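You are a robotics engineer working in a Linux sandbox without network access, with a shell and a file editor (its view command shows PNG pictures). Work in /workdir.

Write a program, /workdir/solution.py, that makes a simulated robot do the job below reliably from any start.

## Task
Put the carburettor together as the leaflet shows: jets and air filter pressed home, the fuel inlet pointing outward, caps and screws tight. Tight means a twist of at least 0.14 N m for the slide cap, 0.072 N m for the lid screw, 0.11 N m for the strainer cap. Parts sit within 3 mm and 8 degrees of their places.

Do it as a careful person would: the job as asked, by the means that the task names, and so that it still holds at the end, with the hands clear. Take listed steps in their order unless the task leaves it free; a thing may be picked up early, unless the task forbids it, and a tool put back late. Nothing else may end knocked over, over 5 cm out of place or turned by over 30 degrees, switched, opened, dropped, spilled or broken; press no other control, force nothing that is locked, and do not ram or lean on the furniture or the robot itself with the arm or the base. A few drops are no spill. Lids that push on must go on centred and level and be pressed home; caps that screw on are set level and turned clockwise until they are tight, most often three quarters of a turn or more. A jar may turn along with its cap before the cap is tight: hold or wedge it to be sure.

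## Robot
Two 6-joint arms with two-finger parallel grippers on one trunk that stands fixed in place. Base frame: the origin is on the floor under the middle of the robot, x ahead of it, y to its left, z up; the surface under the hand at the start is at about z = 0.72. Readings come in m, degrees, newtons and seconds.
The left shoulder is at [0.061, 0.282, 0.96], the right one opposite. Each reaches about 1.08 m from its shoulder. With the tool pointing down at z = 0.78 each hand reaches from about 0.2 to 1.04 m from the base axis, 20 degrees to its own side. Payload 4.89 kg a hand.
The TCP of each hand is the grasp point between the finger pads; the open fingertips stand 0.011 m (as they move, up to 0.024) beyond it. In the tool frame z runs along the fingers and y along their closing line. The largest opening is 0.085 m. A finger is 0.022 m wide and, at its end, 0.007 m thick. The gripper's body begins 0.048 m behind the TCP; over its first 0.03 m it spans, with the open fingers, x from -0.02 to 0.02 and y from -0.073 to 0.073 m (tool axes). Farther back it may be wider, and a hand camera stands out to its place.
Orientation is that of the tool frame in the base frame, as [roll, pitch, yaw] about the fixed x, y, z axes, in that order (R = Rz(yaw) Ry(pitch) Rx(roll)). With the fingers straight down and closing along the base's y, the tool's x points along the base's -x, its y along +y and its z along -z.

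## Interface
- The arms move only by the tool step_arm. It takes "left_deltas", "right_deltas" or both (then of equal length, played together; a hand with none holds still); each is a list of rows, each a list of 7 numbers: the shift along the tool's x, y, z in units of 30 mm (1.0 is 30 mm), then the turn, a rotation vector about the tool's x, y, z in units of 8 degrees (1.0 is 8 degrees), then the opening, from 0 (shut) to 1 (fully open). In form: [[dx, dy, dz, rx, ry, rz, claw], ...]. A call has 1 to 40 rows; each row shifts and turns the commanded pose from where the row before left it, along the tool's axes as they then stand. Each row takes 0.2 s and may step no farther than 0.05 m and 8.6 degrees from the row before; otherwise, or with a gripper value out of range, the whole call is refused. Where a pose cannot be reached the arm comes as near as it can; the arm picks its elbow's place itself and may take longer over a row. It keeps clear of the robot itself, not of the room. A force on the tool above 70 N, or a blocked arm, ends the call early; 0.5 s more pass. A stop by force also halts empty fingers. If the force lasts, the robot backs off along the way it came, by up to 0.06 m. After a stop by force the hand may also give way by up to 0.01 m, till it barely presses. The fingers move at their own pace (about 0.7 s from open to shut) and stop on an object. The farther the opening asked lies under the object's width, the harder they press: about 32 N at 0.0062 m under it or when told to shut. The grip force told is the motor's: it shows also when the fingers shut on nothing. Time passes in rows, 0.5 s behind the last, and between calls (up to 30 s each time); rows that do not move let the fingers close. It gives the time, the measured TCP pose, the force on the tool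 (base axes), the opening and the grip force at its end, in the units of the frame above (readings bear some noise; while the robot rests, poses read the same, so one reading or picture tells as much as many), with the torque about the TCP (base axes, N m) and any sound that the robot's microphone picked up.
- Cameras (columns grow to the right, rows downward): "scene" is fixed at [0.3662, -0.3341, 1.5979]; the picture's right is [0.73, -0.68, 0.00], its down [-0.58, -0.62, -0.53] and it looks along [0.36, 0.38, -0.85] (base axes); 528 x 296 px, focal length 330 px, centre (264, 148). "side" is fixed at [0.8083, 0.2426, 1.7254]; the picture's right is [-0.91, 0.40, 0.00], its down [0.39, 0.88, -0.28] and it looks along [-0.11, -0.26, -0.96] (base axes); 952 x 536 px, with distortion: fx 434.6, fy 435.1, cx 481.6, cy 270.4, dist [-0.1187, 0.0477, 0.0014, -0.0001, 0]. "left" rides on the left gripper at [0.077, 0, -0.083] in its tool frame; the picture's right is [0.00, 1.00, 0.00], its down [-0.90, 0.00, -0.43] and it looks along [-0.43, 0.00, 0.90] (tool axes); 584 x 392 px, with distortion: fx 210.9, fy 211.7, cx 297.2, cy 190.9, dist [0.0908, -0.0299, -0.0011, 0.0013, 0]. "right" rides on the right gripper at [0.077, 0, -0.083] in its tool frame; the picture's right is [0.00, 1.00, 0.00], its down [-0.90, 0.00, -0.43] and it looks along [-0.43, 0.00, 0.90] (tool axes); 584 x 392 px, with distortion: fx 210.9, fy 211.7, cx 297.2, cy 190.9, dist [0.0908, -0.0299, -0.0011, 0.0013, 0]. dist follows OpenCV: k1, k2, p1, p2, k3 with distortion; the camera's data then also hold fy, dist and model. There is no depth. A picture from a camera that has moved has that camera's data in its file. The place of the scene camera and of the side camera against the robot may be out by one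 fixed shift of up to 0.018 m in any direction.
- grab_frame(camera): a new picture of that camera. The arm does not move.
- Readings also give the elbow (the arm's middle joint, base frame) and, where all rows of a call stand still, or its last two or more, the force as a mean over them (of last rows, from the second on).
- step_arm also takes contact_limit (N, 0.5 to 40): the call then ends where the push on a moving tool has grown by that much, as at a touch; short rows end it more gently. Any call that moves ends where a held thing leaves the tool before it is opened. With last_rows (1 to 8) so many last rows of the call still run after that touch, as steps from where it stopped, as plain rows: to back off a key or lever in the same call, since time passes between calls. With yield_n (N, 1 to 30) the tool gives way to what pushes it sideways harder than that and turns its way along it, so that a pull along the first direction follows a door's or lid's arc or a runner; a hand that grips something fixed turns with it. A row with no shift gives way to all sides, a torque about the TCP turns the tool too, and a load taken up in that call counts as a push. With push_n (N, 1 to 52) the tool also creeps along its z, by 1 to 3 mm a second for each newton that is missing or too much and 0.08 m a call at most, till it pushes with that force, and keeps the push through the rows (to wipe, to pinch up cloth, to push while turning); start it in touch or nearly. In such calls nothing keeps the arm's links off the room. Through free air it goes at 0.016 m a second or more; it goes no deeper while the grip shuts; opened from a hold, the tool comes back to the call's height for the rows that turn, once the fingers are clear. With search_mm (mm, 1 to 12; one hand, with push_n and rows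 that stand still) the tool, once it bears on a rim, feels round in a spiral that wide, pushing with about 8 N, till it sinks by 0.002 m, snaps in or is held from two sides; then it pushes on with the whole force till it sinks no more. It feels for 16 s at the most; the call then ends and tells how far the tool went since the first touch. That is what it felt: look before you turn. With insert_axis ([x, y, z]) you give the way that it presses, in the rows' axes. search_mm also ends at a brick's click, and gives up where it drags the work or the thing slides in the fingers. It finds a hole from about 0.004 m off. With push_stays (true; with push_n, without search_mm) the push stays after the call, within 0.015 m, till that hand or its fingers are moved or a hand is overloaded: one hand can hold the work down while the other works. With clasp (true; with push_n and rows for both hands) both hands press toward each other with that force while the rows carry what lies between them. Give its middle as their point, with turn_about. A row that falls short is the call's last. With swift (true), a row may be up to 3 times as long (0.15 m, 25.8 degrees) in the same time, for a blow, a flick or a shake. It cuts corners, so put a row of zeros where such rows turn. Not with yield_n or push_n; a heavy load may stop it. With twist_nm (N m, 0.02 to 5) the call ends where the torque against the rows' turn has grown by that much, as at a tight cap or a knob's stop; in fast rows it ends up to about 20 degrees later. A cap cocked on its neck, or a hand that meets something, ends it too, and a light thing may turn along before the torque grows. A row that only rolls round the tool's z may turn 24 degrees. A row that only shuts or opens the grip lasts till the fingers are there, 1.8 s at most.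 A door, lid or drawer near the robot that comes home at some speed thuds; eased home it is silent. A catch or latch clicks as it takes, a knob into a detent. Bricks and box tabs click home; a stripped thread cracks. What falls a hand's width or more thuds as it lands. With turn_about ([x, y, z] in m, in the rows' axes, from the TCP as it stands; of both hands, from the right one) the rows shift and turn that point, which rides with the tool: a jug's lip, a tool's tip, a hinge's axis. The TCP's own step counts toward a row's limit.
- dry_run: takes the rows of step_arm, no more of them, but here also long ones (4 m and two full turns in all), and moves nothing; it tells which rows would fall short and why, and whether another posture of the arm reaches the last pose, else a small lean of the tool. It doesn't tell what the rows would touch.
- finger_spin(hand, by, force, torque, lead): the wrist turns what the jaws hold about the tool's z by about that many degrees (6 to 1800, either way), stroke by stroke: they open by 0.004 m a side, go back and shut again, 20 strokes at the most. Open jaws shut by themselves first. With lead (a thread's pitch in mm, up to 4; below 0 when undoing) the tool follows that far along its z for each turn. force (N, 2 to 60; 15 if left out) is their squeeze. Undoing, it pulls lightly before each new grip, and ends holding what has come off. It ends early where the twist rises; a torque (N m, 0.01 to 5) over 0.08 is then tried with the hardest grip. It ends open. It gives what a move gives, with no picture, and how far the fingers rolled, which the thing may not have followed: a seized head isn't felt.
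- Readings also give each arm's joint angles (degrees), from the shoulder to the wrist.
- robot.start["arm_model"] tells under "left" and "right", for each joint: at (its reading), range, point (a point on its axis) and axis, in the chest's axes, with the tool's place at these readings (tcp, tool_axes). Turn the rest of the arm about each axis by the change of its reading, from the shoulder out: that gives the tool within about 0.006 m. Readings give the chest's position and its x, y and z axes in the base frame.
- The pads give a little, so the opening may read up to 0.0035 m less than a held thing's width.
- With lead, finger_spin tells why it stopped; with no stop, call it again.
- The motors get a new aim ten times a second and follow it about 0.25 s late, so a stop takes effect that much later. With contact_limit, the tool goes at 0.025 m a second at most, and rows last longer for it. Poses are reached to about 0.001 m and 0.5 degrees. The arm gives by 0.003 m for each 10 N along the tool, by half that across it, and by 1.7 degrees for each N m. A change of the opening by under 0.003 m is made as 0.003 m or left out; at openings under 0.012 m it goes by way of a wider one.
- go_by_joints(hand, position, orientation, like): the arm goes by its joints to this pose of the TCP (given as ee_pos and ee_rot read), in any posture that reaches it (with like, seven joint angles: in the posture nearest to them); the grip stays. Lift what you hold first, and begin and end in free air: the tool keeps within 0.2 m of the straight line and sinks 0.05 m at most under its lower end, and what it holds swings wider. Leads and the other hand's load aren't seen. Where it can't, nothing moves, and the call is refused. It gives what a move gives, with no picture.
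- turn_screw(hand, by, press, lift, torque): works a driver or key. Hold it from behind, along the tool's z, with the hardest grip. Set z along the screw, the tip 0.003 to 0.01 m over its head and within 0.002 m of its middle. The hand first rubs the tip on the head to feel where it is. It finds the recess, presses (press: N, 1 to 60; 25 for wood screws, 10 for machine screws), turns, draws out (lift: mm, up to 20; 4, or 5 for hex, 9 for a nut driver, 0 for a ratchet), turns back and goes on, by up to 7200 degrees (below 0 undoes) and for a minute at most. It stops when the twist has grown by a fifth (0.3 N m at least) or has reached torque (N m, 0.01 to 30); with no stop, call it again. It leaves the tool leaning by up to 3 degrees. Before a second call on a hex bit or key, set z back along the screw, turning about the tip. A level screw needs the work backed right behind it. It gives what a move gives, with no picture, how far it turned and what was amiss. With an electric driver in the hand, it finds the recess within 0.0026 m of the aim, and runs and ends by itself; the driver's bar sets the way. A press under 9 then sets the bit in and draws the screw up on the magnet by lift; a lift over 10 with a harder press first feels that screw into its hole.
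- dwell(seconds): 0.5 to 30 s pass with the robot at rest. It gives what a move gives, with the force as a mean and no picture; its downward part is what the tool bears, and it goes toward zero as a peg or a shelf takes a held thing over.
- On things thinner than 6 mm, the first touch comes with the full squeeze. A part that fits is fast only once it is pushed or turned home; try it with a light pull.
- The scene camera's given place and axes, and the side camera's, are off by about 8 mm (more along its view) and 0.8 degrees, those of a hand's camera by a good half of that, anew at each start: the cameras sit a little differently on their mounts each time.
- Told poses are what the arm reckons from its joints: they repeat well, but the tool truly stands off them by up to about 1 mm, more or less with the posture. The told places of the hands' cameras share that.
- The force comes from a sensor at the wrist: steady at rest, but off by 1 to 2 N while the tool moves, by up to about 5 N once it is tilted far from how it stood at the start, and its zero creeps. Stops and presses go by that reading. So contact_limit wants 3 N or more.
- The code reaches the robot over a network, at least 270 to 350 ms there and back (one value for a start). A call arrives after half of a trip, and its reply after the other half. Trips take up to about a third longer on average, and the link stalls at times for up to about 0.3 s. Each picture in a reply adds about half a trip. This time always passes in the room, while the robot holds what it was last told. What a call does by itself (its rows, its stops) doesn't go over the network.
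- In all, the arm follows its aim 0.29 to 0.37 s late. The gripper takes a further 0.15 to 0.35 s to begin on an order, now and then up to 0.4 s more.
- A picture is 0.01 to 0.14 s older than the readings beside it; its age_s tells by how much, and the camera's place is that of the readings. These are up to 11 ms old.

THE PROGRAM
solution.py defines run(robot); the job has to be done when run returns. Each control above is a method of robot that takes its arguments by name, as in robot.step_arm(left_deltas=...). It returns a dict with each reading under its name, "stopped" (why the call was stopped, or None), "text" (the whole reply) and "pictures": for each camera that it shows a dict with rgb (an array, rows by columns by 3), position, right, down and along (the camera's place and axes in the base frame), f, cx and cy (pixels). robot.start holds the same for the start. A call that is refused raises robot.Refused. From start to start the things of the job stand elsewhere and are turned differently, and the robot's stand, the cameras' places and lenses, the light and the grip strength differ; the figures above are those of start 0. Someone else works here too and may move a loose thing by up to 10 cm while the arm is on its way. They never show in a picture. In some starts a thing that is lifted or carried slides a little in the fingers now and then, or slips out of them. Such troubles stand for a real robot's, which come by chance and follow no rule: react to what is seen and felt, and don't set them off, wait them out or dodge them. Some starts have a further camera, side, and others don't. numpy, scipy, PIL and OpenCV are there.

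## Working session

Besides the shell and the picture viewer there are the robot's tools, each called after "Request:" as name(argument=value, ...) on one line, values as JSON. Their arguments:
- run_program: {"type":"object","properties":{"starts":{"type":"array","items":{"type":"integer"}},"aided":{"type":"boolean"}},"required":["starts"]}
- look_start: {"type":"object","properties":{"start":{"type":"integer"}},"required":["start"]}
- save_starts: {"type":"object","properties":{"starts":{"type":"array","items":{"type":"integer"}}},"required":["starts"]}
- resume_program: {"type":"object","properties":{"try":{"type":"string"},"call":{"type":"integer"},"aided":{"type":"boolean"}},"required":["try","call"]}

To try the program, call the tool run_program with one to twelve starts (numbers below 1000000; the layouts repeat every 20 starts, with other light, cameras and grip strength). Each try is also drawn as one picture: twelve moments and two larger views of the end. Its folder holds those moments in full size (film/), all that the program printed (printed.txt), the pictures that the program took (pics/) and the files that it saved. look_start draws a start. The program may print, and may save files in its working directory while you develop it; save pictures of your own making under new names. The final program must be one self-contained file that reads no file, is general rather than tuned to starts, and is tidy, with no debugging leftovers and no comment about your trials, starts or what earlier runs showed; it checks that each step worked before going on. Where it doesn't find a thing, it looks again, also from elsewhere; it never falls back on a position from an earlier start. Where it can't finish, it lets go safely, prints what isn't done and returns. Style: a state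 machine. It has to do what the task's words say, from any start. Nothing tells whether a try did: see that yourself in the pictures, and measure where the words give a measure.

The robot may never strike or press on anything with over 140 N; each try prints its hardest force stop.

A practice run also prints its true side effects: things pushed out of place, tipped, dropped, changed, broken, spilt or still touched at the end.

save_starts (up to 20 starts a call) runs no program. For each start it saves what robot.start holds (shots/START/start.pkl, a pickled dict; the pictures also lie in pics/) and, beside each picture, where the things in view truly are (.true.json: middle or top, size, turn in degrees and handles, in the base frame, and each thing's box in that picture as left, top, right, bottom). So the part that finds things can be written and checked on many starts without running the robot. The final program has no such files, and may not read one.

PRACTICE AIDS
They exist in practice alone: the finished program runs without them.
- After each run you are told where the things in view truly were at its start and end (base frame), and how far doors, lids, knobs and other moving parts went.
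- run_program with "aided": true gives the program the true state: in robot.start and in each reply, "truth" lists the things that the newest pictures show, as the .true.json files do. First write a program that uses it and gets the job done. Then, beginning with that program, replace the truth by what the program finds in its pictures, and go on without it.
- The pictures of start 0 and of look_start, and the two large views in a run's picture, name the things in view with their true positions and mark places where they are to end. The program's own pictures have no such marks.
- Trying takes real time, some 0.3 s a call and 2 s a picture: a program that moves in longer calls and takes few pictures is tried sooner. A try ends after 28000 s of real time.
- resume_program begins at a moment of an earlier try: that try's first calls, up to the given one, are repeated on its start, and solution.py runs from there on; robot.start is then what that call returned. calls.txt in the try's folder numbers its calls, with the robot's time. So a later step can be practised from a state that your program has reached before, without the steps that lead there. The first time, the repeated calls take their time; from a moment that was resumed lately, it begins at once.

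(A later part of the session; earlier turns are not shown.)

View /workdir/runs/043_start71/n0243_locate.png

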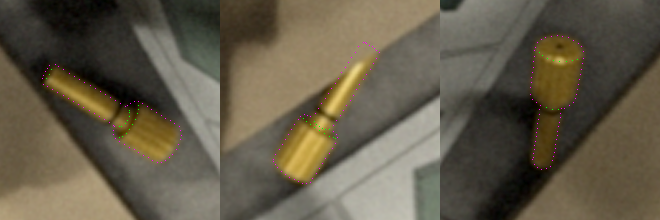

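```bash
cd /workdir && sed -n 228,372p runs/043_start72/log.txt | cut -c1-230
```

```text
      [654 step_arm] the right tool went since the first touch: [-0.0001, -0.0001, 0.0] | stopped in row 6 (right hand): it sank and bears again, or is held from two sides; the commanded pose is now the measured one
   654: searched [30.7  53.04 70.47] [0.7 0.7 0.2] 
654 release far lid screw  t=1784 real=1643
656 press_home far lid screw  t=1788 real=1646
   659: touch -0.20 -0.20 [-0.1  0.   0.6] 
   TRUE lid screw [30.7 54.7 80.4] 154.0 0 [71. 89.]
   TRUE lid screw [-29.3  54.7  80.4] 142.0 0 [71. 89.]
661 choose far lid screw  t=1796 real=1654
661 locate screwdriver  t=1796 real=1654
   668: locate 3 1.04 1.14  | err [-1.3 -0.4 -4.5] tilt 86/0
668 pick screwdriver  t=1818 real=1670
   668: grip right passing 44.00 0.71 8.00 True 
   672: pre-grasp 0.66 1.35  | err [-1.6 -1.  -5.6] tilt 87/0
   673: approach False -1.93 
676 carry screwdriver  t=1838 real=1685
676 hand_over screwdriver  t=1838 real=1685
   684: passing 2 0.78 [ 1.9 -2.3  1.1]mm [-0.7 -0.4  0.3]deg  | err [-0.2  1.3 -2.9] tilt 48/39
   690: taker False [-0.27  0.72  0.29] 
695 align screwdriver  t=1894 real=1736
   701: held 2 0.67 [-0.2  0.2  0.1]mm [ 0.5 -0.1 -0. ]deg  | err [ 2.5  3.6 -0.7] tilt 1/87
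702 drive screwdriver  t=1922 real=1764
      [707 turn_screw] turned: 151.0 | stopped: the bit has left its recess
   TRUE lid screw [30.7 54.7 80.4] 154.0 0 [71. 89.]
   TRUE lid screw [-29.3  54.7  80.4] -7.0 0 [71. 89.]
drive: the near lid screw did not tighten: the bit has left its recess
709 recover screwdriver  t=1961 real=1803
711 carry screwdriver  t=1964 real=1805
711 align screwdriver  t=1964 real=1805
   719: held 2 0.64 [ 2.9 -3.5 -1.5]mm [-0.9 -1.1  0.1]deg  | err [ 1.5  1.9 -0.8] tilt 1/86
720 drive screwdriver  t=1997 real=1832
      [725 turn_screw] turned: 0.0 | stopped: the bit has slid off the head
   TRUE lid screw [30.7 54.7 80.4] 154.0 0 [71. 89.]
   TRUE lid screw [-29.3  54.7  80.4] 92.0 0 [71. 89.]
drive: the near lid screw did not tighten: the bit has slid off the head
727 recover screwdriver  t=2042 real=1888
729 carry screwdriver  t=2045 real=1889
729 align screwdriver  t=2045 real=1889
   736: held 2 0.58 [-17.8  18.6   2.6]mm [ 5.7  5.7 -0.1]deg  | err [2.  5.8 0.9] tilt 8/84
   745: held 2 0.58 [ 0.4 -0.3  0.1]mm [-0.1 -0.1  0. ]deg  | err [1.9 5.9 0.4] tilt 0/85
746 drive screwdriver  t=2101 real=1926
      [751 turn_screw] turned: 0.0 | stopped: no touch within 4 cm
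   TRUE lid screw [30.7 54.7 80.4] 154.0 0 [71. 89.]
   TRUE lid screw [-29.3  54.7  80.4] 92.0 0 [71. 89.]
drive: the near lid screw did not tighten: no touch within 4 cm
753 recover screwdriver  t=2130 real=1939
755 carry screwdriver  t=2133 real=1940
755 align screwdriver  t=2133 real=1940
   760: held 2 0.55 [ 0.2 -0.2 -0.1]mm [ 0.  0. -0.]deg  | err [ 2.2  5.4 -0.2] tilt 0/85
761 drive screwdriver  t=2164 real=1959
      [766 turn_screw] turned: 0.0 | stopped: no touch within 4 cm
   TRUE lid screw [30.7 54.7 80.4] 154.0 0 [71. 89.]
   TRUE lid screw [-29.3  54.7  80.4] 92.0 0 [71. 89.]
drive: the near lid screw did not tighten: no touch within 4 cm
768 recover screwdriver  t=2187 real=1975
770 carry screwdriver  t=2191 real=1977
770 put_back screwdriver  t=2191 real=1977
   781: passing 2 0.74 [ 3.  -2.1 -2.5]mm [-0.1 -0.5  0.7]deg  | err [-0.7  2.8 -3.4] tilt 45/41
   785: taker False [-0.04 -0.14  0.24] 
796 choose screwdriver  t=2260 real=2008
796 press_home near lid screw  t=2260 real=2008
   800: touch -0.20 -0.20 [-0.2 -0.6  1.9] 
   TRUE lid screw [30.7 54.7 80.4] 154.0 0 [71. 89.]
   TRUE lid screw [-29.3  54.7  80.4] 92.0 0 [71. 89.]
802 choose near lid screw  t=2273 real=2013
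802 press_home far lid screw  t=2273 real=2013
   805: touch -0.00 -0.00 [-0.4 -0.8  2. ] 
   TRUE lid screw [30.7 54.7 80.4] 154.0 0 [71. 89.]
   TRUE lid screw [-29.3  54.7  80.4] 92.0 0 [71. 89.]
807 choose far lid screw  t=2283 real=2017
807 locate screwdriver  t=2283 real=2017
   815: locate 3 1.18 0.75  | err [-1.4 -0.4 -4. ] tilt 86/0
815 pick screwdriver  t=2306 real=2027
   815: grip right passing 44.00 1.21 11.28 True 
   818: pre-grasp 0.66 1.32  | err [-1.8 -0.9 -5.1] tilt 87/0
   819: approach True -1.24 
823 carry screwdriver  t=2331 real=2037
823 hand_over screwdriver  t=2331 real=2037
   830: passing 2 0.79 [ 1.  -0.4  0.8]mm [-0.2 -0.5  0.5]deg  | err [-0.4  2.3 -2.5] tilt 47/39
   836: taker False [ 0.4  -0.04 -0.72] 
841 align screwdriver  t=2383 real=2062
   847: held 2 0.61 [-1.1  0.6 -0.7]mm [ 0.6  0.2 -0.1]deg  | err [ 1.4  1.6 -2.3] tilt 1/87
848 drive screwdriver  t=2413 real=2081
      [853 turn_screw] turned: 676.0
      [854 turn_screw] turned: 1002.0
      [855 turn_screw] turned: 96.0 | stopped: the twist has grown
   856: twist 0.00 250.66 
   857: twist 0.03 250.86 
   858: twist 0.11 250.66 
   859: twist 0.15 250.76 
   860: twist 0.17 250.86 
   861: twist 0.21 250.86 
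   TRUE lid screw [30.7 54.7 80.4] 154.0 0 [71. 89.]
   TRUE lid screw [-29.3  54.7  76.4] 101.0 0 [67. 85.]
   871: touch -4.20 -4.20 [-0.1  0.4  1.2] 
872 carry screwdriver  t=2578 real=2192
872 align screwdriver  t=2578 real=2192
   882: held 2 0.67 [-0.9  2.2  2.4]mm [ 0.6  0.1 -0.1]deg  | err [1.5 2.9 0.3] tilt 0/87
883 drive screwdriver  t=2619 real=2221
      [888 turn_screw] turned: 0.0 | stopped: the bit has found no recess
   TRUE lid screw [30.7 54.7 80.4] -32.0 0 [71. 89.]
   TRUE lid screw [-29.3  54.7  76.4] 101.0 0 [67. 85.]
drive: the far lid screw did not tighten: the bit has found no recess
890 recover screwdriver  t=2671 real=2258
892 carry screwdriver  t=2674 real=2259
892 align screwdriver  t=2674 real=2259
   900: held 2 0.66 [-0.9  0.3 -4.1]mm [0.3 0.3 0. ]deg  | err [ 1.1  1.7 -0.6] tilt 1/86
901 drive screwdriver  t=2704 real=2284
      [906 turn_screw] turned: 484.0
      [907 turn_screw] turned: 910.0
      [908 turn_screw] turned: 96.0 | stopped: the twist has grown
   909: twist 0.05 254.18 
   910: twist 0.05 254.38 
   911: twist 0.19 254.38 
   TRUE lid screw [30.7 54.7 76.4] 128.0 0 [67. 85.]
   TRUE lid screw [-29.3  54.7  76.4] 101.0 0 [67. 85.]
   918: touch -4.10 -4.10 [0.2 0.2 0.9] 
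919 carry screwdriver  t=2850 real=2391
919 put_back screwdriver  t=2850 real=2391
   929: passing 2 0.72 [-0.4 -2.1 -4. ]mm [ 0.2 -0.1 -0. ]deg  | err [-1.5  2.3 -2.4] tilt 44/43
   935: taker False [ 0.64 -0.18  0.57] 
      [941 step_arm] stopped in row 7 (right hand): the held thing left the tool; the commanded pose is now the measured one
put_back: the right arm did not get through: stopped in row 7 (right hand): the held thing left the tool; the commanded pose is now the measured one
941 recover screwdriver  t=2913 real=2427
943 locate screwdriver  t=2916 real=2428
   950: locate 3 1.06 42.81  | err [-3.9 -0.5 -4.4] tilt 86/43
   956: locate 3 1.07 0.83  | err [-4.4 -0.1 -3.9] tilt 86/43
956 pick screwdriver  t=2953 real=2451
   956: grip right passing 44.00 0.71 7.98 True 
   959: pre-grasp 0.62 0.79  | err [-3.7 -0.4 -4.2] tilt 86/43
   960: approach False -1.51 
963 carry screwdriver  t=2976 real=2462
963 put_back screwdriver  t=2976 real=2462
967 choose screwdriver  t=2985 real=2466
967 locate screwdriver  t=2985 real=2466
   974: locate 3 1.04 1.24  | err [-4.1 -0.6 -4. ] tilt 86/43
974 pick screwdriver  t=3003 real=2475
974 choose screwdriver  t=3003 real=2475
974 locate strainer  t=3003 real=2475
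   980: locate 3 0.81 0.49  | err [-0.8 -0.7 -0.6] tilt 0/0
980 pick strainer  t=3029 real=2487
   980: grip right ready 24.00 0 0.04 False 
   986: pre-grasp 0.17 0.29  | err [-0.7 -0.5 -0.7] tilt 0/0
pick: the strainer is no longer where it was
987 recover strainer  t=3045 real=2492
989 locate strainer  t=3048 real=2492
```

```bash
cd /workdir && grep -n -i "force\|70" runs/043_start73/log.txt | grep -i "step_arm\|turn_screw" | cut -c1-250 | head; grep -c . runs/043_start73/log.txt; awk '{print substr($0,1,60)}' runs/043_start73/log.txt | sed 's/[0-9.]\+/N/g' | sort | uniq -c | sort -rn | head -8
```

```text
205:      [553 step_arm] stops so far: 1, the hardest at 70 N | stopped in row 1 (left hand): the force on the tool passed its limit at 70 N (the readings are from after the stop); the commanded pose is now the measured one
206:      [554 step_arm] stops so far: 1, the hardest at 70 N
207:      [555 step_arm] stops so far: 1, the hardest at 70 N
208:      [556 step_arm] stops so far: 1, the hardest at 70 N
214:      [559 step_arm] stops so far: 1, the hardest at 70 N
215:      [560 step_arm] stops so far: 1, the hardest at 70 N
216:      [562 step_arm] stops so far: 1, the hardest at 70 N
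217:      [564 step_arm] stops so far: 1, the hardest at 70 N
221:      [566 step_arm] stops so far: 1, the hardest at 70 N
222:      [567 step_arm] stops so far: 1, the hardest at 70 N
733
    346       [N step_arm] stops so far: N, the hardest at N N
     12    N: twist N N 
      8    N: approach True -N 
      6    N: approach False N 
      6       [N turn_screw] stops so far: N, the hardest at N N 
      6       [N dwell] stops so far: N, the hardest at N N
      5    N: grip left ready N N N False 
      5    N: grip left passing N N N True 
```

```bash
cd /workdir && sed -n 195,262p runs/043_start73/log.txt | grep -v "stops so far: 1, the hardest at 70 N$" | cut -c1-230; sed -n 262,420p runs/043_start73/log.txt | grep -v "stops so far: 1, the hardest at 70 N$" | cut -c1-200 | head -60; python3 - <<'EOF'
import cv2,numpy as np
ims=[cv2.imread(f'/workdir/runs/043_start72/n{n:04d}_held.png') for n in (701,719,736,745,760,847)]
cv2.imwrite('/workdir/tmp/a.png',np.vstack([np.hstack(ims[:3]),np.hstack(ims[3:])]))
EOF
```

```text
   531: pre-grasp 0.71 0.47  | err [ 0.1 -0.5 -0. ] tilt 80/80
   532: approach True -1.06 
536 carry near lid screw  t=1511 real=1452
536 set_aside near lid screw  t=1511 real=1452
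540 locate near lid screw  t=1525 real=1464
   547: locate 3 1.04 1.26  | err [0.3 0.2 0.1] tilt 80/80
547 pick near lid screw  t=1545 real=1476
   547: grip left passing 16.00 1.47 0.00 True 
   550: pre-grasp 0.67 0.44  | err [ 0.3 -0.2 -0.2] tilt 80/80
   551: approach True -0.76 
      [553 step_arm] stops so far: 1, the hardest at 70 N | stopped in row 1 (left hand): the force on the tool passed its limit at 70 N (the readings are from after the stop); the commanded pose is now the measured one
pick: the fingers shut to 0.0 mm, not on the near lid screw
556 recover near lid screw  t=1567 real=1493
558 locate near lid screw  t=1570 real=1495
   565: locate 3 0.94 5.86  | err [0.7 0.5 0.4] tilt 80/80
565 pick near lid screw  t=1590 real=1512
   565: grip left passing 16.00 0.83 0.00 True 
   568: pre-grasp 0.65 0.55  | err [ 0.4  0.4 -0. ] tilt 80/80
   569: approach True -0.56 
573 carry near lid screw  t=1614 real=1527
573 hand_over near lid screw  t=1614 real=1527
   579: passing 2 0.72 [-0.8  0.9  1. ]mm [-0.   0.1  0.1]deg  | err [-0.   0.5 -0.6] tilt 40/40
   585: felt end True -1.31 
   592: taker False [ 0.06 -0.21  0.16] 
597 align near lid screw  t=1674 real=1576
   603: held 2 0.58 [ 1.2  0.3 -0.9]mm [-0. -0. -0.]deg  | err [ 0.6 -0.2 -1.7] tilt 0/1
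   603: held 2 0.58 [ 1.2  0.3 -0.9]mm [-0. -0. -0.]deg  | err [ 0.6 -0.2 -1.7] tilt 0/1
604 insert near lid screw  t=1713 real=1631
   609: lowered True [-29.61  53.67  69.96] [1.2 0.1 0.4] 
      [610 step_arm] the right tool went since the first touch: [0.0002, 0.0002, -0.0001] | stops so far: 1, the hardest at 70 N | stopped in row 6 (right hand): it sank and bears again, or is held fr
   610: searched [-29.51  53.64  69.76] [ 0.8 -0.4  0.2] 
610 release near lid screw  t=1727 real=1647
612 press_home near lid screw  t=1731 real=1649
   615: touch 0.00 0.00 [0.5 0.1 0.6] 
   TRUE lid screw [ 16.8 295.2   3.1] 153.0 80 [-4. 11.]
   TRUE lid screw [-30.2  54.2  80.1] -17.0 0 [71. 89.]
617 choose near lid screw  t=1740 real=1656
617 locate far lid screw  t=1740 real=1656
   625: locate 3 1.03 0.38  | err [0.1 0.  0.1] tilt 80/80
625 pick far lid screw  t=1766 real=1672
   625: grip left passing 16.00 1.46 0.00 True 
   631: pre-grasp 0.67 0.35  | err [ 0.   0.1 -0.3] tilt 80/80
   632: approach True -0.86 
      [636 step_arm] stops so far: 1, the hardest at 70 N | stopped in row 3 (left hand): the held thing left the tool; the commanded pose is now the measured one
pick: the far lid screw did not come up
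636 recover far lid screw  t=1787 real=1691
638 locate far lid screw  t=1790 real=1692
   645: locate 3 1.14 1.75  | err [-0.1  0.2  0.1] tilt 80/80
645 pick far lid screw  t=1808 real=1705
   645: grip left passing 16.00 1.42 0.00 True 
   651: pre-grasp 0.77 0.31  | err [-0.2  0.5 -0.1] tilt 80/80
   652: approach True -0.76 
      [656 step_arm] stops so far: 1, the hardest at 70 N | stopped in row 3 (left hand): the held thing left the tool; the commanded pose is now the measured one
pick: the far lid screw did not come up
656 recover far lid screw  t=1830 real=1724
658 locate far lid screw  t=1833 real=1726
   665: locate 3 0.99 2.49  | err [ 0.1 -0.2  0.1] tilt 80/80
665 pick far lid screw  t=1851 real=1749
   665: grip left passing 16.00 1.47 0.00 True 
   669: pre-grasp 0.65 0.22  | err [ 0.1 -0.  -0.1] tilt 80/80
   670: approach True -0.76 
674 carry far lid screw  t=1876 real=1765
674 hand_over far lid screw  t=1876 real=1765
   682: passing 2 0.71 [-0.6  1.6  1.2]mm [-0. -0. -0.]deg  | err [-0.4  0.2 -0.2] tilt 40/41
   685: felt end True -1.23 
   692: taker False [ 0.36 -0.33 -0.3 ] 
697 align far lid screw  t=1934 real=1811
   704: held 2 0.71 [ 0.1  0.1 -1.2]mm [-0. -0. -0.]deg  | err [-0.1  0.3 -2.2] tilt 0/0
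705 insert far lid screw  t=1972 real=1859
   710: lowered True [29.72 54.2  69.44] [ 1.3  0.9 -1.1] 
      [711 step_arm] the right tool went since the first touch: [-0.0002, -0.0002, 0.0] | stops so far: 1, the hardest at 70 N | stopped in row 6 (right hand): it sank and bears again, or is held from
   711: searched [29.87 54.26 69.45] [ 0.9  0.6 -0.3] 
711 release far lid screw  t=1985 real=1873
713 press_home far lid screw  t=1989 real=1875
   716: touch 0.10 0.10 [ 0.6  0.2 -0.1] 
   TRUE lid screw [29.8 54.2 80.1] 111.0 0 [71. 89.]
   TRUE lid screw [-30.2  54.2  80.1] -17.0 0 [71. 89.]
718 choose far lid screw  t=1998 real=1882
718 locate screwdriver  t=1998 real=1882
   725: locate 3 1.05 0.99  | err [-0.1  0.  -3.9] tilt 86/0
725 pick screwdriver  t=2019 real=1900
   725: grip right passing 44.00 0.70 7.98 True 
   729: pre-grasp 0.78 0.98  | err [ 0.7 -0.5 -4. ] tilt 86/0
   730: approach False -1.54 
```

```bash
cd /workdir && cat src/c_vision.py
```

```text
# ----------------------------------------------------------------------------------------- vision

CHANNEL_WEIGHTS = np.float32([1.0, 3.0, 1.8])


@dataclass
class Solid:
    """A shape in its place."""
    shape: Shape
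    pose: Pose

    @property
    def middle(self):
        return self.pose(self.shape.middle)

    @property
    def skin(self):
        return self.pose(self.shape.skin)

    def flipped(self):
        return Solid(self.shape, self.pose * Pose(2 * self.shape.middle, turn(X, 180)))

    def hides(self, eye, points):
        ranges, _ = self.shape.cast(self.pose.local(eye), self.pose.local(points))
        return ranges < length(points - eye) - 0.8 * MM


class View:
    """A picture of a hand camera, white-balanced so that the board's wood has no colour."""

    def __init__(self, picture, mount, wood, tool, width):
        axes = np.transpose([picture["right"], picture["down"], picture["along"]])
        self.told = Pose(picture["position"], Rotation.from_matrix(axes).as_matrix())
        self.pose = self.told * mount
        self.focal = np.array([picture["f"], picture.get("fy", picture["f"])])
        self.centre = np.array([picture["cx"], picture["cy"]])
        self.lens = np.array(picture.get("dist", np.zeros(5)), float)
        self.rgb = picture["rgb"]
        self.fingers, self.width = Solid(gripper(width), tool), width
        self.clear = self.unmasked(self.fingers.shape.pieces[:9], tool, 5)
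        self.balance(wood)

    def unmasked(self, pieces, pose, border=3):
        """Ones where the pieces do not cover the picture."""
        mask = np.ones(self.rgb.shape[:2], np.float32)
        for piece in pieces:
            pixels = self.project(pose(piece.cage), limit=6.0)
            pixels = pixels[pixels[:, 0] > -5000]
            if len(pixels) > 2:
                cv2.fillConvexPoly(mask, cv2.convexHull(np.int32(np.round(pixels))), 0)
        return cv2.erode(mask, np.ones((border, border), np.uint8))

    def without(self, solids):
        """The same view, blind to what the solids cover, but for the low wooden and green pieces."""
        other = copy.copy(self)
        for solid in solids:
            pieces = [piece for piece in solid.shape.pieces if piece.colour not in (WOOD, GREEN) or piece.z1 > 0.03]
            other.clear = other.clear * self.unmasked(pieces, solid.pose)
        return other

    def balance(self, wood):
        """Derives a brightness and two colour channels, in which edges mix linearly."""
        def channels(rgb):
            red, green, blue = cv2.split(rgb.astype(np.float32) / np.float32(wood))
            return cv2.merge([(red + green) / 2, red - green, blue - green])

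        self.wood = wood
        self.soft = cv2.GaussianBlur(channels(self.rgb), (0, 0), 0.7)
        unusual = [contrast(self.soft, channels(cv2.medianBlur(np.ascontiguousarray(self.rgb), size))) for size in (61, 161)]
        self.unusual, self.large_and_unusual = (u ** 2 / (u ** 2 + 0.15) for u in unusual)
        self.grains = {}

    def grain(self, blur):
        """Edge strength from 0 to 1, as a vector at twice the edge's angle, spread over blur pixels."""
        if not self.grains:
            across, upward = (cv2.Sobel(self.soft * CHANNEL_WEIGHTS, -1, *order) / 4 for order in ((1, 0), (0, 1)))
            power = dot(across, across) + dot(upward, upward) + 1e-9
            strength = np.sqrt(power) / (self.soft[..., 0] + 0.15)
            strength = np.maximum(strength - 0.7 * cv2.medianBlur(strength, 5).clip(0, 0.06), 0)
            doubled = cv2.merge([dot(across, across) - dot(upward, upward), 2 * dot(across, upward)])
            self.grains[0] = doubled * (strength / (strength + 0.15) / power)[..., None]
        return cv2.GaussianBlur(self.grains[0], (0, 0), blur) * (1 + blur / 4) if blur else self.grains[0]

    def project(self, points, pose=None, limit=3.0):
        q = (pose or self.pose).local(points)
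        depth = np.maximum(q[..., 2], 1e-4)
        x, y = q[..., 0] / depth, q[..., 1] / depth
        square = x * x + y * y
        r = np.minimum(square, 2.0)
        k1, k2, p1, p2, k3 = self.lens
        gain = 1 + r * (k1 + r * (k2 + r * k3))
        u = x * gain + 2 * p1 * x * y + p2 * (r + 2 * x * x)
        v = y * gain + 2 * p2 * x * y + p1 * (r + 2 * y * y)
        return np.where((square < limit)[..., None], np.stack([u, v], -1) * self.focal + self.centre, -9999.0)

    def rays(self, pixels):
        matrix = np.array([[self.focal[0], 0, self.centre[0]], [0, self.focal[1], self.centre[1]], [0, 0, 1]])
        flat = cv2.undistortPoints(np.reshape(pixels, (-1, 1, 2)).astype(float), matrix, self.lens)[:, 0]
        return unit(np.c_[flat, np.ones(len(flat))]) @ self.pose.R.T

    def on_level(self, pixels, z):
        rays = self.rays(pixels)
        return self.pose.p + rays * ((z - self.pose.p[2]) / np.minimum(rays[:, 2], -0.05))[:, None]

    def sees(self, points):
        return sample(self.clear, self.project(points)) > 0.5

    def across(self, points, normals):
        """Where edge points lie in the picture, and the direction across the edge there."""
        pixels = self.project(points)
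        along = unit(self.project(points + 1e-4 * np.cross(normals, unit(points - self.pose.p))) - pixels)
        across = np.stack([-along[..., 1], along[..., 0]], -1)
        return pixels, across * np.sign(dot(across, self.project(points + 1e-4 * normals) - pixels))[..., None]


def sample(image, pixels, smooth=cv2.INTER_LINEAR):
    """The image's values at any array of pixel positions; zero outside."""
    flat = np.reshape(pixels, (-1, 2)).astype(np.float32)
    padded = np.pad(flat, ((0, -len(flat) % 512 or 512), (0, 0))).reshape(-1, 512, 2)
    values = cv2.remap(image, padded, None, smooth).reshape(-1, *image.shape[2:])
    return values[:len(flat)].reshape(pixels.shape[:-1] + image.shape[2:])


def contrast(a, b):
    """How far two samples differ for their brightness; colour counts for more, as shadows spare it."""
    change = (a - b) * CHANNEL_WEIGHTS
    return length(change) / ((a[..., 0] + b[..., 0]) / 2 + 0.15)


@dataclass
class Edges:
    """Edges found in one view for points of a model."""
    view: View
    points: np.ndarray
    found: np.ndarray
    across: np.ndarray
    weight: np.ndarray

    def misses(self, pose, camera=None):
        return dot(self.view.project(pose(self.points), camera) - self.found, self.across) * self.weight


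def visible_outline(view, solid, others=()):
    outline = solid.shape.outline(solid.pose.local(view.pose.p))
    points = solid.pose(outline.points)
    height, width = view.clear.shape
    pixels = view.project(points)
    keep = np.all((pixels > 4) & (pixels < [width - 5, height - 5]), 1)
    for other in (view.fingers, *others):
        keep[keep] = ~other.hides(view.pose.p, points[keep])
    return outline[keep]


def find_edges(view, outline, pose, reach):
    """Looks across each edge of the outline, reach pixels to either side, for the picture's own edge."""
    pixels, across = view.across(pose(outline.points), outline.normals @ pose.R.T)
    steps = np.arange(-reach - 0.75, reach + 0.76, 0.25)
    line = sample(view.soft, pixels[:, None] + steps[:, None] * across[:, None], cv2.INTER_CUBIC)
    change = length((line[:, 4:] - line[:, :-4]) * CHANNEL_WEIGHTS)
    strength = change / (line[:, :, 0].mean(1, keepdims=True) + 0.15)
    middle, offsets = strength[:, 1:-1], steps[3:-3]
    peaks = (middle >= strength[:, :-2]) & (middle > strength[:, 2:])
    merit = peaks * np.sqrt(middle) * np.exp(-0.5 * (offsets / reach) ** 2)
    rows, best = np.arange(len(merit)), merit.argmax(1)
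    low, top, high = (strength[rows, best + k] for k in range(3))
    offset = offsets[best] + 0.125 * (high - low) / np.maximum(2 * top - low - high, 1e-6)
    keep = (merit[rows, best] > 0) & (top > 0.03)
    weight = np.sqrt(top / (top + 0.1))
    return Edges(view, outline.points[keep], (pixels + offset[:, None] * across)[keep], across[keep], weight[keep])


def robust_step(misses, spread, drift, scale):
    """Minimises misses(step), heeding outliers little, while drift + step stays within its spread."""
    step = np.zeros(len(spread))
    base = misses(step)
    slopes = np.stack([(misses(1e-5 * e) - base) / 1e-5 for e in np.eye(len(spread))], 1)
    for _ in range(6):
        weight = 1 / (1 + ((base + slopes @ step) / scale) ** 2)
        normal = (slopes.T * weight) @ slopes + np.diag(1 / spread ** 2)
        step = -np.linalg.solve(normal, (slopes.T * weight) @ base + drift / spread ** 2)
    return step


def spread(shift_mm, turn_degrees):
    return np.r_[np.ones(3) * shift_mm * MM, np.ones(3) * np.radians(turn_degrees)]


def refine(solid, views, freedom, others=(), reaches=(3, 2, 1.5, 1.2), axes=np.eye(3)):
    """Fits the solid's pose to the edges in the views; also gives the share of its edges that were found.

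    The freedom tells how far it may shift along, and turn about, each of the axes.
    """
    centre = Pose(solid.shape.middle)
    guess = now = solid.pose * centre
    back, basis = centre.inverse(), np.kron(np.eye(2), axes)
    outlines = []
    for count, reach in enumerate(reaches):
        if count % 2 == 0:
            outlines = [visible_outline(view, Solid(solid.shape, now * back), others) for view in views]
        edges = [find_edges(view, outline, now * back, reach) for view, outline in zip(views, outlines)]
        step = robust_step(lambda s: np.concatenate([e.misses(now.nudged(basis @ s) * back) for e in edges]),
                           freedom, guess.step_to(now) @ basis, 0.3 * reach)
        now = now.nudged(basis @ step)
    hits = sum(np.sum(np.abs(e.misses(now * back)) < 0.7 * e.weight) for e in edges)
    return Solid(solid.shape, now * back), hits / max(sum(len(o.points) for o in outlines), 30)


def register(view, body, screens):
    """Corrects the camera's place by where the picture shows the carburettor body."""
    apparent, share = refine(Solid(BODY, body), [view], spread(1, 0.1), screens, (2.5, 1.5))
    if share > 0.3:
        view.pose = body * apparent.pose.inverse() * view.pose
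    return view


def best_match(view, outline, pose, reach):
    """Where an outline's points lie in the picture once it is shifted and scaled onto the edges."""
    def merit(depth, shifts):
        pixels, across = view.across(pose(outline.points) + depth * sight, outline.normals @ pose.R.T)
        at = pixels + shifts[:, None]
        strength = contrast(sample(view.soft, at + across), sample(view.soft, at - across))
        score = np.mean(strength / (strength + 0.25), 1)
        return score.max(), shifts[score.argmax()], at[score.argmax()]

    def grid(half, step):
        return np.array(list(itertools.product(np.arange(-half, half + 0.1, step), repeat=2)))

    sight = unit(pose(outline.points).mean(0) - view.pose.p)
    shift = max((merit(depth, grid(reach, 1.5)) for depth in (-8 * MM, 0, 8 * MM)), key=lambda m: m[0])[1]
    return max((merit(depth, shift + grid(4, 1)) for depth in np.arange(-16, 17, 2) * MM), key=lambda m: m[0])[2]


def calibrate(views, body, mount, height_known=False):
    """Solves for the camera's seat on the hand and the body's place from views of the body."""
    freedom = np.r_[spread(3, 0.2), spread((20, 20, 1e-4 if height_known else 20), (0.005, 0.005, 5))]
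    for count, reach in enumerate((2, 1.5, 1.2, 1.2) if height_known else (None, 4, 3, 3, 2, 2, 1.5, 1.5, 1.2, 1.2)):
        if count in (0, 1, 5):
            outlines = [visible_outline(view, Solid(BODY, body)) for view in views]
        if reach is None:
            edges = []
            for view, outline in zip(views, outlines):
                few = outline[::len(outline.points) // 150 + 1]
                points, moved = few.points, best_match(view, few, body, 24)
                edges += [Edges(view, points, moved, np.tile(e, (len(points), 1)), 1.0) for e in np.eye(2)]
        else:
            edges = [find_edges(view, outline, body, reach) for view, outline in zip(views, outlines)]
        drift = np.r_[Pose().step_to(mount), 0, 0, 0, Pose().step_to(body)[3:5], 0]
        step = robust_step(lambda s: np.concatenate([e.misses(body.nudged(s[6:]), e.view.told * mount.nudged(s[:6]))
                                                     for e in edges]), freedom, drift, 0.3 * (reach or 10))
        mount, body = mount.nudged(step[:6]), body.nudged(step[6:])
        for view in views:
            view.pose = view.told * mount
    misses = np.concatenate([np.abs(e.misses(body)) / e.weight for e in edges])
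    return mount, body, np.sum(misses < 0.7) / sum(len(o.points) for o in outlines)


def find_plate(view, level):
    """How clearly the view shows the body's green plate, and the body's rough place."""
    cell = 4 * MM
    xs, ys = np.arange(0.3, 1.0, cell), np.arange(-0.5, 0.5, cell)
    pixels = view.project(np.stack(np.broadcast_arrays(xs[:, None], ys, level + 8 * MM), -1))
    red, green, blue = cv2.split(sample(view.rgb.astype(np.float32), pixels) + 8)
    greenness = np.clip(np.log(green / red) + 0.5 * np.log(green / blue), -0.1, 0.3) * sample(view.clear, pixels)
    cells = np.arange(-32, 33) * cell
    cells = np.stack(np.broadcast_arrays(cells[:, None], cells, 4 * MM), -1)
    found = []
    for yaw in range(-40, 41, 2):
        gap = BODY.pieces[0].distance(cells @ turn(Z, yaw))
        inside, around = gap < 0, (gap > 0) & (gap < 0.03)
        scores = cv2.filter2D(greenness, -1, np.float32(inside / inside.sum() - around / around.sum()))
        i, j = np.unravel_index(scores.argmax(), scores.shape)
        found.append((scores[i, j], Pose((xs[i], ys[j], level), turn(Z, yaw))))
    return max(found, key=lambda option: option[0])


def wood_colour(views, body):
    """The board's colour as this camera renders it."""
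    spots = body(np.array(list(itertools.product(np.arange(-140, 111, 10), np.arange(-250, 251, 10), [0]))) * MM)
    spots = spots[BODY.distance(body.local(spots)) > 0.03]
    return np.median(np.vstack([sample(view.rgb.astype(np.float32), view.project(spots[view.sees(spots)]))
                                for view in views]), 0)
```

```bash
cd /workdir && cat src/d_find.py
```

```text
# ---------------------------------------------------------------------------------- finding parts

# The tint of each colour against the wood: red less green, blue less green, and their spreads.
TINTS = np.float32([(0, 0, 9, 9), (0.15, -0.52, 0.2, 0.21), (-0.14, 0.26, 0.1, 0.15), (-0.1, 0.05, 0.08, 0.14),
                    (0.65, 0, 0.3, 0.25), (-0.48, -0.25, 0.2, 0.2), (0.02, -0.03, 0.07, 0.09), (-0.1, 0.1, 0.2, 0.25)])
GOOD_MATCH, SURE_MATCH = 0.7, 0.85
HOLLOW = (SLIDE, STRAINER_CAP)


def likeness(samples, colour):
    """How well samples of a view match a colour, from 0 to 1."""
    tint = TINTS[colour]
    off = (samples[..., 1:] / (samples[..., :1] + 0.05) - tint[..., :2]) / tint[..., 2:]
    return np.exp(-0.5 * dot(off, off))


class Ground:
    """The height of whatever loose parts may rest on, on a grid around the body."""

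    CORNER, CELL, SIZE = np.array([-0.4, -0.56]), MM, (700, 1120)

    def __init__(self):
        self.heights = np.full(self.SIZE, -BOARD_THICKNESS, np.float32)
        for piece in (BOARD, BODY.pieces[0], *(shape.pieces[0] for shape in FITTINGS)):
            (i0, j0), (i1, j1) = self.index(piece.cage.min(0)), self.index(piece.cage.max(0))
            cells = np.stack(np.mgrid[i0:i1 + 1, j0:j1 + 1, :1], -1)[:, :, 0] * self.CELL
            inside = piece.distance(cells + np.r_[self.CORNER, (piece.z0 + piece.z1) / 2]) < 0
            self.heights[i0:i1 + 1, j0:j1 + 1][inside] = piece.z1
        self.sure_heights = cv2.erode(self.heights, np.ones((5, 5)))

    def index(self, points):
        cells = np.clip(np.int32(np.round((points[..., :2] - self.CORNER) / self.CELL)), 0, np.subtract(self.SIZE, 1))
        return cells[..., 0], cells[..., 1]

    def under(self, points):
        return self.heights[self.index(points)]

    def rest(self, shape, middles, axes):
        """The middles, in the body's frame, lowered or raised until the shape just touches; it may graze a step."""
        skin = middles[:, None] + (shape.feelers - shape.middle) @ np.swapaxes(axes, 1, 2)
        return middles + np.max(self.sure_heights[self.index(skin)] - skin[..., 2], 1)[:, None] * Z


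def edge_fit(view, points, normals, colours, blur):
    """For outlines in many poses: how well each point lies on an edge of its colour, and whether it is in sight."""
    inward = normals * (-(1.4 + blur / 2) * length(view.pose.p - points[:, :1]) / view.focal[0])[..., None]
    pixels, inner = view.project(points), view.project(points + inward)
    x, y = np.moveaxis(unit(inner - pixels), -1, 0)
    grain = sample(view.grain(blur), pixels)
    edge = np.maximum(grain[..., 0] * (x * x - y * y) + grain[..., 1] * 2 * x * y, 0)
    return edge * likeness(sample(view.soft, inner), colours) - 0.1, sample(view.clear, inner)


def ribbing(view, middles, along):
    """For springs in many poses: above zero where the view shows their coils, below where it ought to but does not."""
    side = unit(np.cross(along, view.pose.p - middles))
    grid = np.array(list(itertools.product((-3 * MM, 0, 3 * MM), [4.5 * MM], np.arange(-20, 21) * COIL_PITCH / 4)))
    pixels = view.project(middles[:, None] + grid @ np.stack([side, np.cross(side, along), along], 1))
    lines = sample(np.float32(view.rgb[..., 1]), pixels, cv2.INTER_CUBIC).reshape(len(middles), 3, -1).clip(0) + 10
    bend = np.abs(lines[..., :-4] - 2 * lines[..., 2:-2] + lines[..., 4:]) / lines[..., 2:-2]
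    resolved = np.clip(length(pixels[:, 4] - pixels[:, 0]) - 1.8, 0, 1) * sample(view.clear, pixels).mean(1)
    return (np.mean(bend / (bend + 0.15), (1, 2)) - 0.35) * resolved


def resemblance(shape, middles, axes, views, blur=0):
    """For many poses at once, how much more of the shape's edges and colours the views show than chance would."""
    total, weights = np.zeros(len(middles)), 0.3
    for view in views:
        distance = length(view.pose.p - middles)
        toward = (view.pose.p - middles) / distance[:, None]
        local = np.einsum("nij,ni->nj", axes, toward)
        polar = np.minimum(angle(local, Z) // 10, 17)
        bearing = 0 if shape.is_round else np.round(np.degrees(np.arctan2(local[:, 1], local[:, 0])) / 20) % 18
        keys, which = np.unique(np.int32(polar * 18 + bearing), return_inverse=True)
        stock = [shape.stock_outline(divmod(int(key), 18)) for key in keys]
        points, normals, colours, extent = (np.stack(column)[which] for column in zip(*stock))
        placed = np.swapaxes(frame(axes[..., 2], toward + 1e-6 * X) if shape.is_round else axes, 1, 2)
        fit, seen = edge_fit(view, middles[:, None] + points @ placed, normals @ placed, colours, blur)
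        nearness = 0.2 / distance.mean()
        coils = ribbing(view, middles, axes[..., 2]) if shape is SPRING else 0.0
        total, weights = total + nearness * (extent * np.mean(fit * seen, 1) + coils), weights + nearness * seen.mean()
    return total / weights


def best_views(views, point, count=4):
    """The nearest views that show the point."""
    around = point + np.vstack([0 * Z, heading(np.arange(0, 360, 60)) * 8 * MM])
    showing = [view for view in views if np.sum(view.sees(around)) > 3]
    return sorted(showing, key=lambda view: length(view.pose.p - point))[:count]


def likely_spots(kind, views, room, count, around=None):
    """Places, in the body's frame, where the views agree that something of the part's colour stands."""
    xs, ys = np.arange(-0.36, 0.26, 3 * MM), np.arange(-0.48, 0.54, 3 * MM)
    if around:
        (x, y, _), radius = room.body.local(around[0]), around[1]
        xs, ys = (c + np.arange(-radius, radius, 3 * MM) for c in (x, y))
    cells = np.stack(np.broadcast_arrays(xs[:, None], ys, 0.0), -1)
    cells[..., 2] = GROUND.under(cells) + kind.spot_height
    points = room.body(cells)
    total, seen = np.zeros(cells.shape[:2]), np.zeros(cells.shape[:2])
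    for view in views:
        unusual = view.large_and_unusual if kind.shape is FILTER else view.unusual
        marks = unusual * likeness(view.soft, kind.colour) * view.clear
        marks = cv2.GaussianBlur(marks, (0, 0), kind.shape.reach * 250)
        marks -= 0.7 * cv2.blur(marks, (int(kind.shape.reach * 4000),) * 2)
        pixels = view.project(points)
        weight = sample(view.clear, pixels) * (0.2 / length(points - view.pose.p)) ** 4
        total, seen = total + weight * np.sqrt(np.maximum(sample(marks, pixels), 0)), seen + weight
    response = np.float32(total / (seen + 0.3))
    response[(room.leaflet.local(points)[..., 0] > 5 * MM) & (LEAFLET.distance(room.leaflet.local(points)) < 0.01)] = 0
    window = np.ones((2 * int(kind.shape.reach / (4 * MM)) + 1,) * 2, np.uint8)
    peaks = (response == cv2.dilate(response, window)) & (response > 0.1)
    return cells[peaks][np.argsort(-response[peaks])[:count]]


def attitudes(kind, on_edge):
    """Axes in which a part may come to rest; on an edge it may lean any way."""
    tilts = set(kind.tilts) | ({18, 36, 54, 72, 108, 126, 144} if on_edge else set())
    if not kind.shape.is_round:
        tilts = [tilt for tilt in tilts if tilt < 40]
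    spins = [0] if kind.shape.is_round else range(0, 360, 15)
    return np.array([turn(heading(bearing), tilt) @ turn(Z, spin) for tilt in tilts for spin in spins
                     for bearing in np.arange(0, 360, 20 / max(np.sin(np.radians(tilt)), 0.05)
                                              * (1 if kind.shape.is_round else 1.5))])


def match_at(kind, spot, views, room):
    """The best resting pose for the part near a spot, with its score."""
    shape, body = kind.shape, room.body
    views = best_views(views, body(spot))
    if len(views) < 2:
        return 0.0, None

    def scores(middles, axes, slack, using=views):
        middles = GROUND.rest(shape, middles, axes)
        blur = round(slack * view_scale * 2) / 2
        skin = body(middles[:, None] + (shape.feelers[:40] - shape.middle) @ np.swapaxes(axes, 1, 2))
        in_leaflet = np.maximum(-LEAFLET.distance(room.leaflet.local(skin)).min(1) - 3 * MM, 0)
        askew = np.abs(angle(axes[..., 2], Z)[:, None] - kind.tilts).min(1) > 10
        return middles, resemblance(shape, body(middles), body.R @ axes, using, blur) - in_leaflet / 0.03 - 0.025 * askew

    view_scale = views[0].focal[0] / length(views[0].pose.p - body(spot))
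    surroundings = spot + heading(np.arange(0, 360, 20))[:, None] * np.linspace(0, shape.reach + 5 * MM, 6)[:, None]
    on_edge = np.ptp(GROUND.under(surroundings)) > 0
    step = max(2 * MM, shape.reach / 6)
    shifts = np.array(list(itertools.product(range(-3, 4), range(-3, 4), [0]))) * step
    shifts, axes = shifts[length(shifts) < 3.2 * step], attitudes(kind, on_edge)
    middles, axes = np.tile(spot + shifts, (len(axes), 1)), np.repeat(axes, len(shifts), 0)
    score = np.concatenate([scores(middles[k:k + 2000], axes[k:k + 2000], step / 2, views[:2])[1]
                            for k in range(0, len(axes), 2000)])
    best = np.argsort(-score)[:24]
    middles, axes = middles[best], axes[best]
    for shrink, survivors in ((1.0, 16), (0.7, 12), (0.5, 8), (0.35, 6), (0.25, 4), (0.18, 3), (0.12, 2), (0.08, 1)):
        brood = 240 // len(axes)
        jitter = RANDOM.normal(size=(len(axes) * brood, 6)) * shrink * (np.arange(len(axes) * brood) % brood > 0)[:, None]
        twist = Rotation.from_rotvec(jitter[:, 3:] * np.radians([8, 8, 8] if on_edge else [0, 0, 8]))
        axes = twist.as_matrix() @ np.repeat(axes, brood, 0)
        middles, score = scores(np.repeat(middles, brood, 0) + 0.6 * step * jitter[:, :3], axes,
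                                max(shrink - 0.25, 0) * step / 2)
        best = score.reshape(-1, brood).argmax(1) + np.arange(0, len(score), brood)
        best = best[np.argsort(-score[best])[:survivors]]
        middles, axes, score = middles[best], axes[best], score[best]
    return score[0], Solid(shape, body * Pose(middles[0] - axes[0] @ shape.middle, axes[0]))


def fitness(solid, views, screens):
    """How clearly the views show the solid's edges and colours: near zero by chance, 0.1 to 0.5 where it is."""
    outlines = [(view, visible_outline(view, solid, screens)) for view in views]
    fits = [edge_fit(view, solid.pose(outline.points)[None], outline.normals[None] @ solid.pose.R.T, outline.inner, 0)[0]
            for view, outline in outlines if len(outline.points)]
    return sum(fit.sum() for fit in fits) / max(sum(fit.size for fit in fits), 40)


def enclosure(solid, views, screens):
    """How clearly the solid's rim shows on opposite sides at once, as it does not on a mere line."""
    scores = []
    for view in views:
        outline = visible_outline(view, solid, screens)
        rim = outline[outline.outer == NOTHING]
        if len(rim.points) >= 10:
            points, normals = solid.pose(rim.points), rim.normals @ solid.pose.R.T
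            fit = edge_fit(view, points[None], normals[None], rim.inner, 0.5)[0][0] + 0.1
            facing = np.maximum(heading(np.arange(0, 360, 30))[:, :2] @ view.across(points, normals)[1].T - 0.8, 0)
            sides = (facing @ fit / (facing.sum(1) + 1e-9)).reshape(2, -1).min(0)
            shown = (facing.sum(1) > 0.2).reshape(2, -1).all(0)
            scores += [sides[shown].mean()] if shown.any() else []
    return sum(scores) / max(len(scores), 2)


def slipped(solid, tool, views, outlines, slide, swivel):
    """The best of many guesses at how a part has moved between the pads, given how far it may slide and swivel."""
    pivot = tool((finger_reach(0) - 5 * MM) * Z)
    usual = np.array([slide, 0.8 * MM, slide, np.radians(swivel) * min(1, 0.03 / solid.shape.reach)])
    steps = np.zeros((1, 4))
    for shrink, blur, survivors in ((1, 2, 30), (0.4, 1.5, 20), (0.25, 1, 10), (0.15, 0.5, 5), (0.08, 0, 1)):
        steps = np.repeat(steps, 1200 // len(steps), 0)
        steps = steps + RANDOM.normal(size=steps.shape) * usual * shrink
        turns = Rotation.from_rotvec(steps[:, 3:] * tool.R[:, 1]).as_matrix().swapaxes(1, 2)
        shifts = pivot + steps[:, :3] @ tool.R.T
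        merit = -0.02 * (steps[:, 1] / MM) ** 2
        for view, outline in zip(views, outlines):
            if len(outline.points) > 5:
                points = (solid.pose(outline.points) - pivot) @ turns + shifts[:, None]
                merit += edge_fit(view, points, outline.normals @ solid.pose.R.T @ turns, outline.inner, blur)[0].mean(1)
        best = np.argsort(-merit)[:survivors]
        steps, moved = steps[best], Pose(shifts[best[0]], turns[best[0]].T) * Pose(-pivot) * solid.pose
    return Solid(solid.shape, moved)


def spun(solid):
    """The solid turned a little about its axis, by various angles."""
    return [Solid(solid.shape, solid.pose * Pose(R=turn(Z, degrees))) for degrees in (-16, -12, -8, -4, 4, 8, 12, 16)]


def track(solid, tool, views, screens):
    """Finds a held part again, trusting that it sits as before unless the views clearly say otherwise."""
    def merit(fit):
        seen, share = fit
        slide, swivel = length(seen.middle - solid.middle), angle(seen.pose.axis, solid.pose.axis)
        return (weight * (fitness(seen, views, screens) + 0.3 * share) - np.clip(0.015 * (slide / MM - 1.5), 0, 0.06)
                - np.clip(0.025 * (swivel - 0.7), 0, 0.09) - 0.04 * max((seen.middle - solid.middle)[2] / MM - 3, 0))

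    def best_of(starts):
        freedom = np.r_[MM, MM, MM, np.radians([0.3, 0.4, 1])]
        return max((refine(start, views, freedom, screens, (2, 1.5, 1.2, 1.2), tool.R) for start in starts), key=merit)

    outlines = [visible_outline(view, solid, screens) for view in views]
    weight = np.sqrt(max(sum(len(outline.points) for outline in outlines), 100) / 100)
    outlines = [outline[::len(outline.points) // 80 + 1] for outline in outlines]
    guesses = [solid] + [slipped(solid, tool, views, outlines, slide * MM, swivel)
                         for slide, swivel in ((1.5, 0), (5, 0), (1.5, 7), (3, 16), (7, 20))]
    best = best_of(guesses)
    if not solid.shape.is_round:
        turned = best_of([best_of(spun(best[0]))[0]])
        best = turned if fitness(turned[0], views, screens) > fitness(best[0], views, screens) + 0.025 else best
    return best


def openness(solid, views):
    """Above zero where the views show the rim of the solid's bore, below zero where they ought to but do not."""
    piece, evidence = solid.shape.pieces[0], 0.0
    ring, normals, _ = piece.loops(MM)[1]
    outward = solid.pose.axis * (1 if piece.mouths[0] == piece.z1 else -1)
    points = solid.pose(ring + piece.mouths[0] * Z)
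    for view in views:
        if angle(outward, view.pose.p - points[0]) < 70 and view.sees(points).all():
            pixels, across = view.across(points, normals @ solid.pose.R.T)
            steps = [sample(view.soft, pixels + k * across) for k in (-1.5, -0.5, 0.5, 1.5)]
            evidence += np.median(np.max([contrast(a, b) for a, b in zip(steps, steps[2:])], 0)) - 0.2
    return evidence


def right_way_round(solid, views):
    """The solid, or the solid turned end for end if the views show its bore at the other end."""
    if solid.shape in HOLLOW and openness(solid.flipped(), views) > openness(solid, views) + 0.08:
        return solid.flipped()
    return solid


def find_leaflet(views, guess):
    """Slides and turns the leaflet on the bench until its foot and sides lie on the steps in brightness."""
    def merit(pose, rim, inward):
        points, total = pose(np.stack([rim + step * MM * inward for step in (2, -2, -10)])), 0.0
        for view in views:
            pixels = view.project(points)
            light, seen = sample(view.soft, pixels)[..., 0] + 0.05, sample(view.clear, pixels).min(0)
            total += np.sum(seen * np.clip(np.log(light[0] / light[1:].max(0)), -0.1, 0.4))
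        return total

    half = LEAFLET.size[1]
    foot = np.linspace(-0.7 * half * Y, 0.7 * half * Y, 40)
    sides = np.vstack([np.linspace(0.01 * Z, 0.2 * Z, 20) + side * half * Y for side in (-1, 1)])
    for shift, degrees, count in ((3 * MM, 1.5, 14), (0.7 * MM, 0.3, 4)):
        guess = max((guess.nudged(np.r_[i * shift, 0, 0, 0, 0, np.radians(j * degrees)])
                     for i, j in itertools.product(range(-count, count + 1), repeat=2)),
                    key=lambda pose: merit(pose, foot, Z))
    return max((guess.shifted(guess.R[:, 1] * shift) for shift in np.arange(-0.08, 0.08, 2 * MM)),
               key=lambda pose: merit(pose, sides, -np.sign(sides) * Y))


def sharpen(solid, views, room, screens):
    """Refines a resting part's pose; on flat ground only its place and heading are in doubt."""
    levels = GROUND.under(room.body.local(solid.skin))
    under = GROUND.under(room.body.local(solid.middle) + 3 * MM * heading(np.arange(0, 360, 90)))
    upright, flat = Z * np.sign(solid.pose.axis[2]), np.ptp(levels) == 0
    if under.min() == levels.max() and angle(solid.pose.axis, upright) < 7:
        axes = swing(solid.pose.axis, upright) @ solid.pose.R
        pose = Pose(solid.middle - axes @ solid.shape.middle, axes)
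        solid, flat = Solid(solid.shape, pose.shifted((under.min() - room.height(pose(solid.shape.skin)).min()) * Z)), True
    freedom = np.r_[1.5 * MM, 1.5 * MM, 0.5 * MM, np.radians([0.2, 0.2, 4])] if flat else spread(1.5, 4)
    return refine(solid, views, freedom, screens, (3, 3, 2, 2, 1.5, 1.2))


def find(kind, views, room, screens, around=None, count=30):
    """The best match for a kind of part in the views, with its score."""
    def verified(score, solid):
        near = best_views(views, solid.middle)
        if (kind.two_ended or kind.shape in HOLLOW) and solid.pose.axis[2] < 0:
            solid = solid.flipped()
        solid, share = sharpen(right_way_round(solid, near), near, room, screens) if near else (solid, 0.0)
        return score + share / 2 + enclosure(solid, near, screens), solid

    def merit(match):
        return match[1] and match[0] * 0.9 ** kind.doubts(match[1].middle) or 0.0

    spots, best = likely_spots(kind, views, room, count, around), (0.0, None)
    screens = [*screens, Solid(BOARD_SHAPE, room.body)]
    if kind.solid and kind.solid.pose.axis[2] < 0.99:
        spots = np.vstack([room.body.local(kind.solid.middle), spots])
    for first in range(0, len(spots), 6):
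        found = [match_at(kind, spot, views, room) for spot in spots[first:first + 6]]
        found = sorted((match for match in found if match[1] and match[0] > 0.08), key=merit, reverse=True)[:2]
        best = max([best] + [verified(*match) for match in found], key=merit)
        if merit(best) > SURE_MATCH:
            break
    return best


GROUND = Ground()
```

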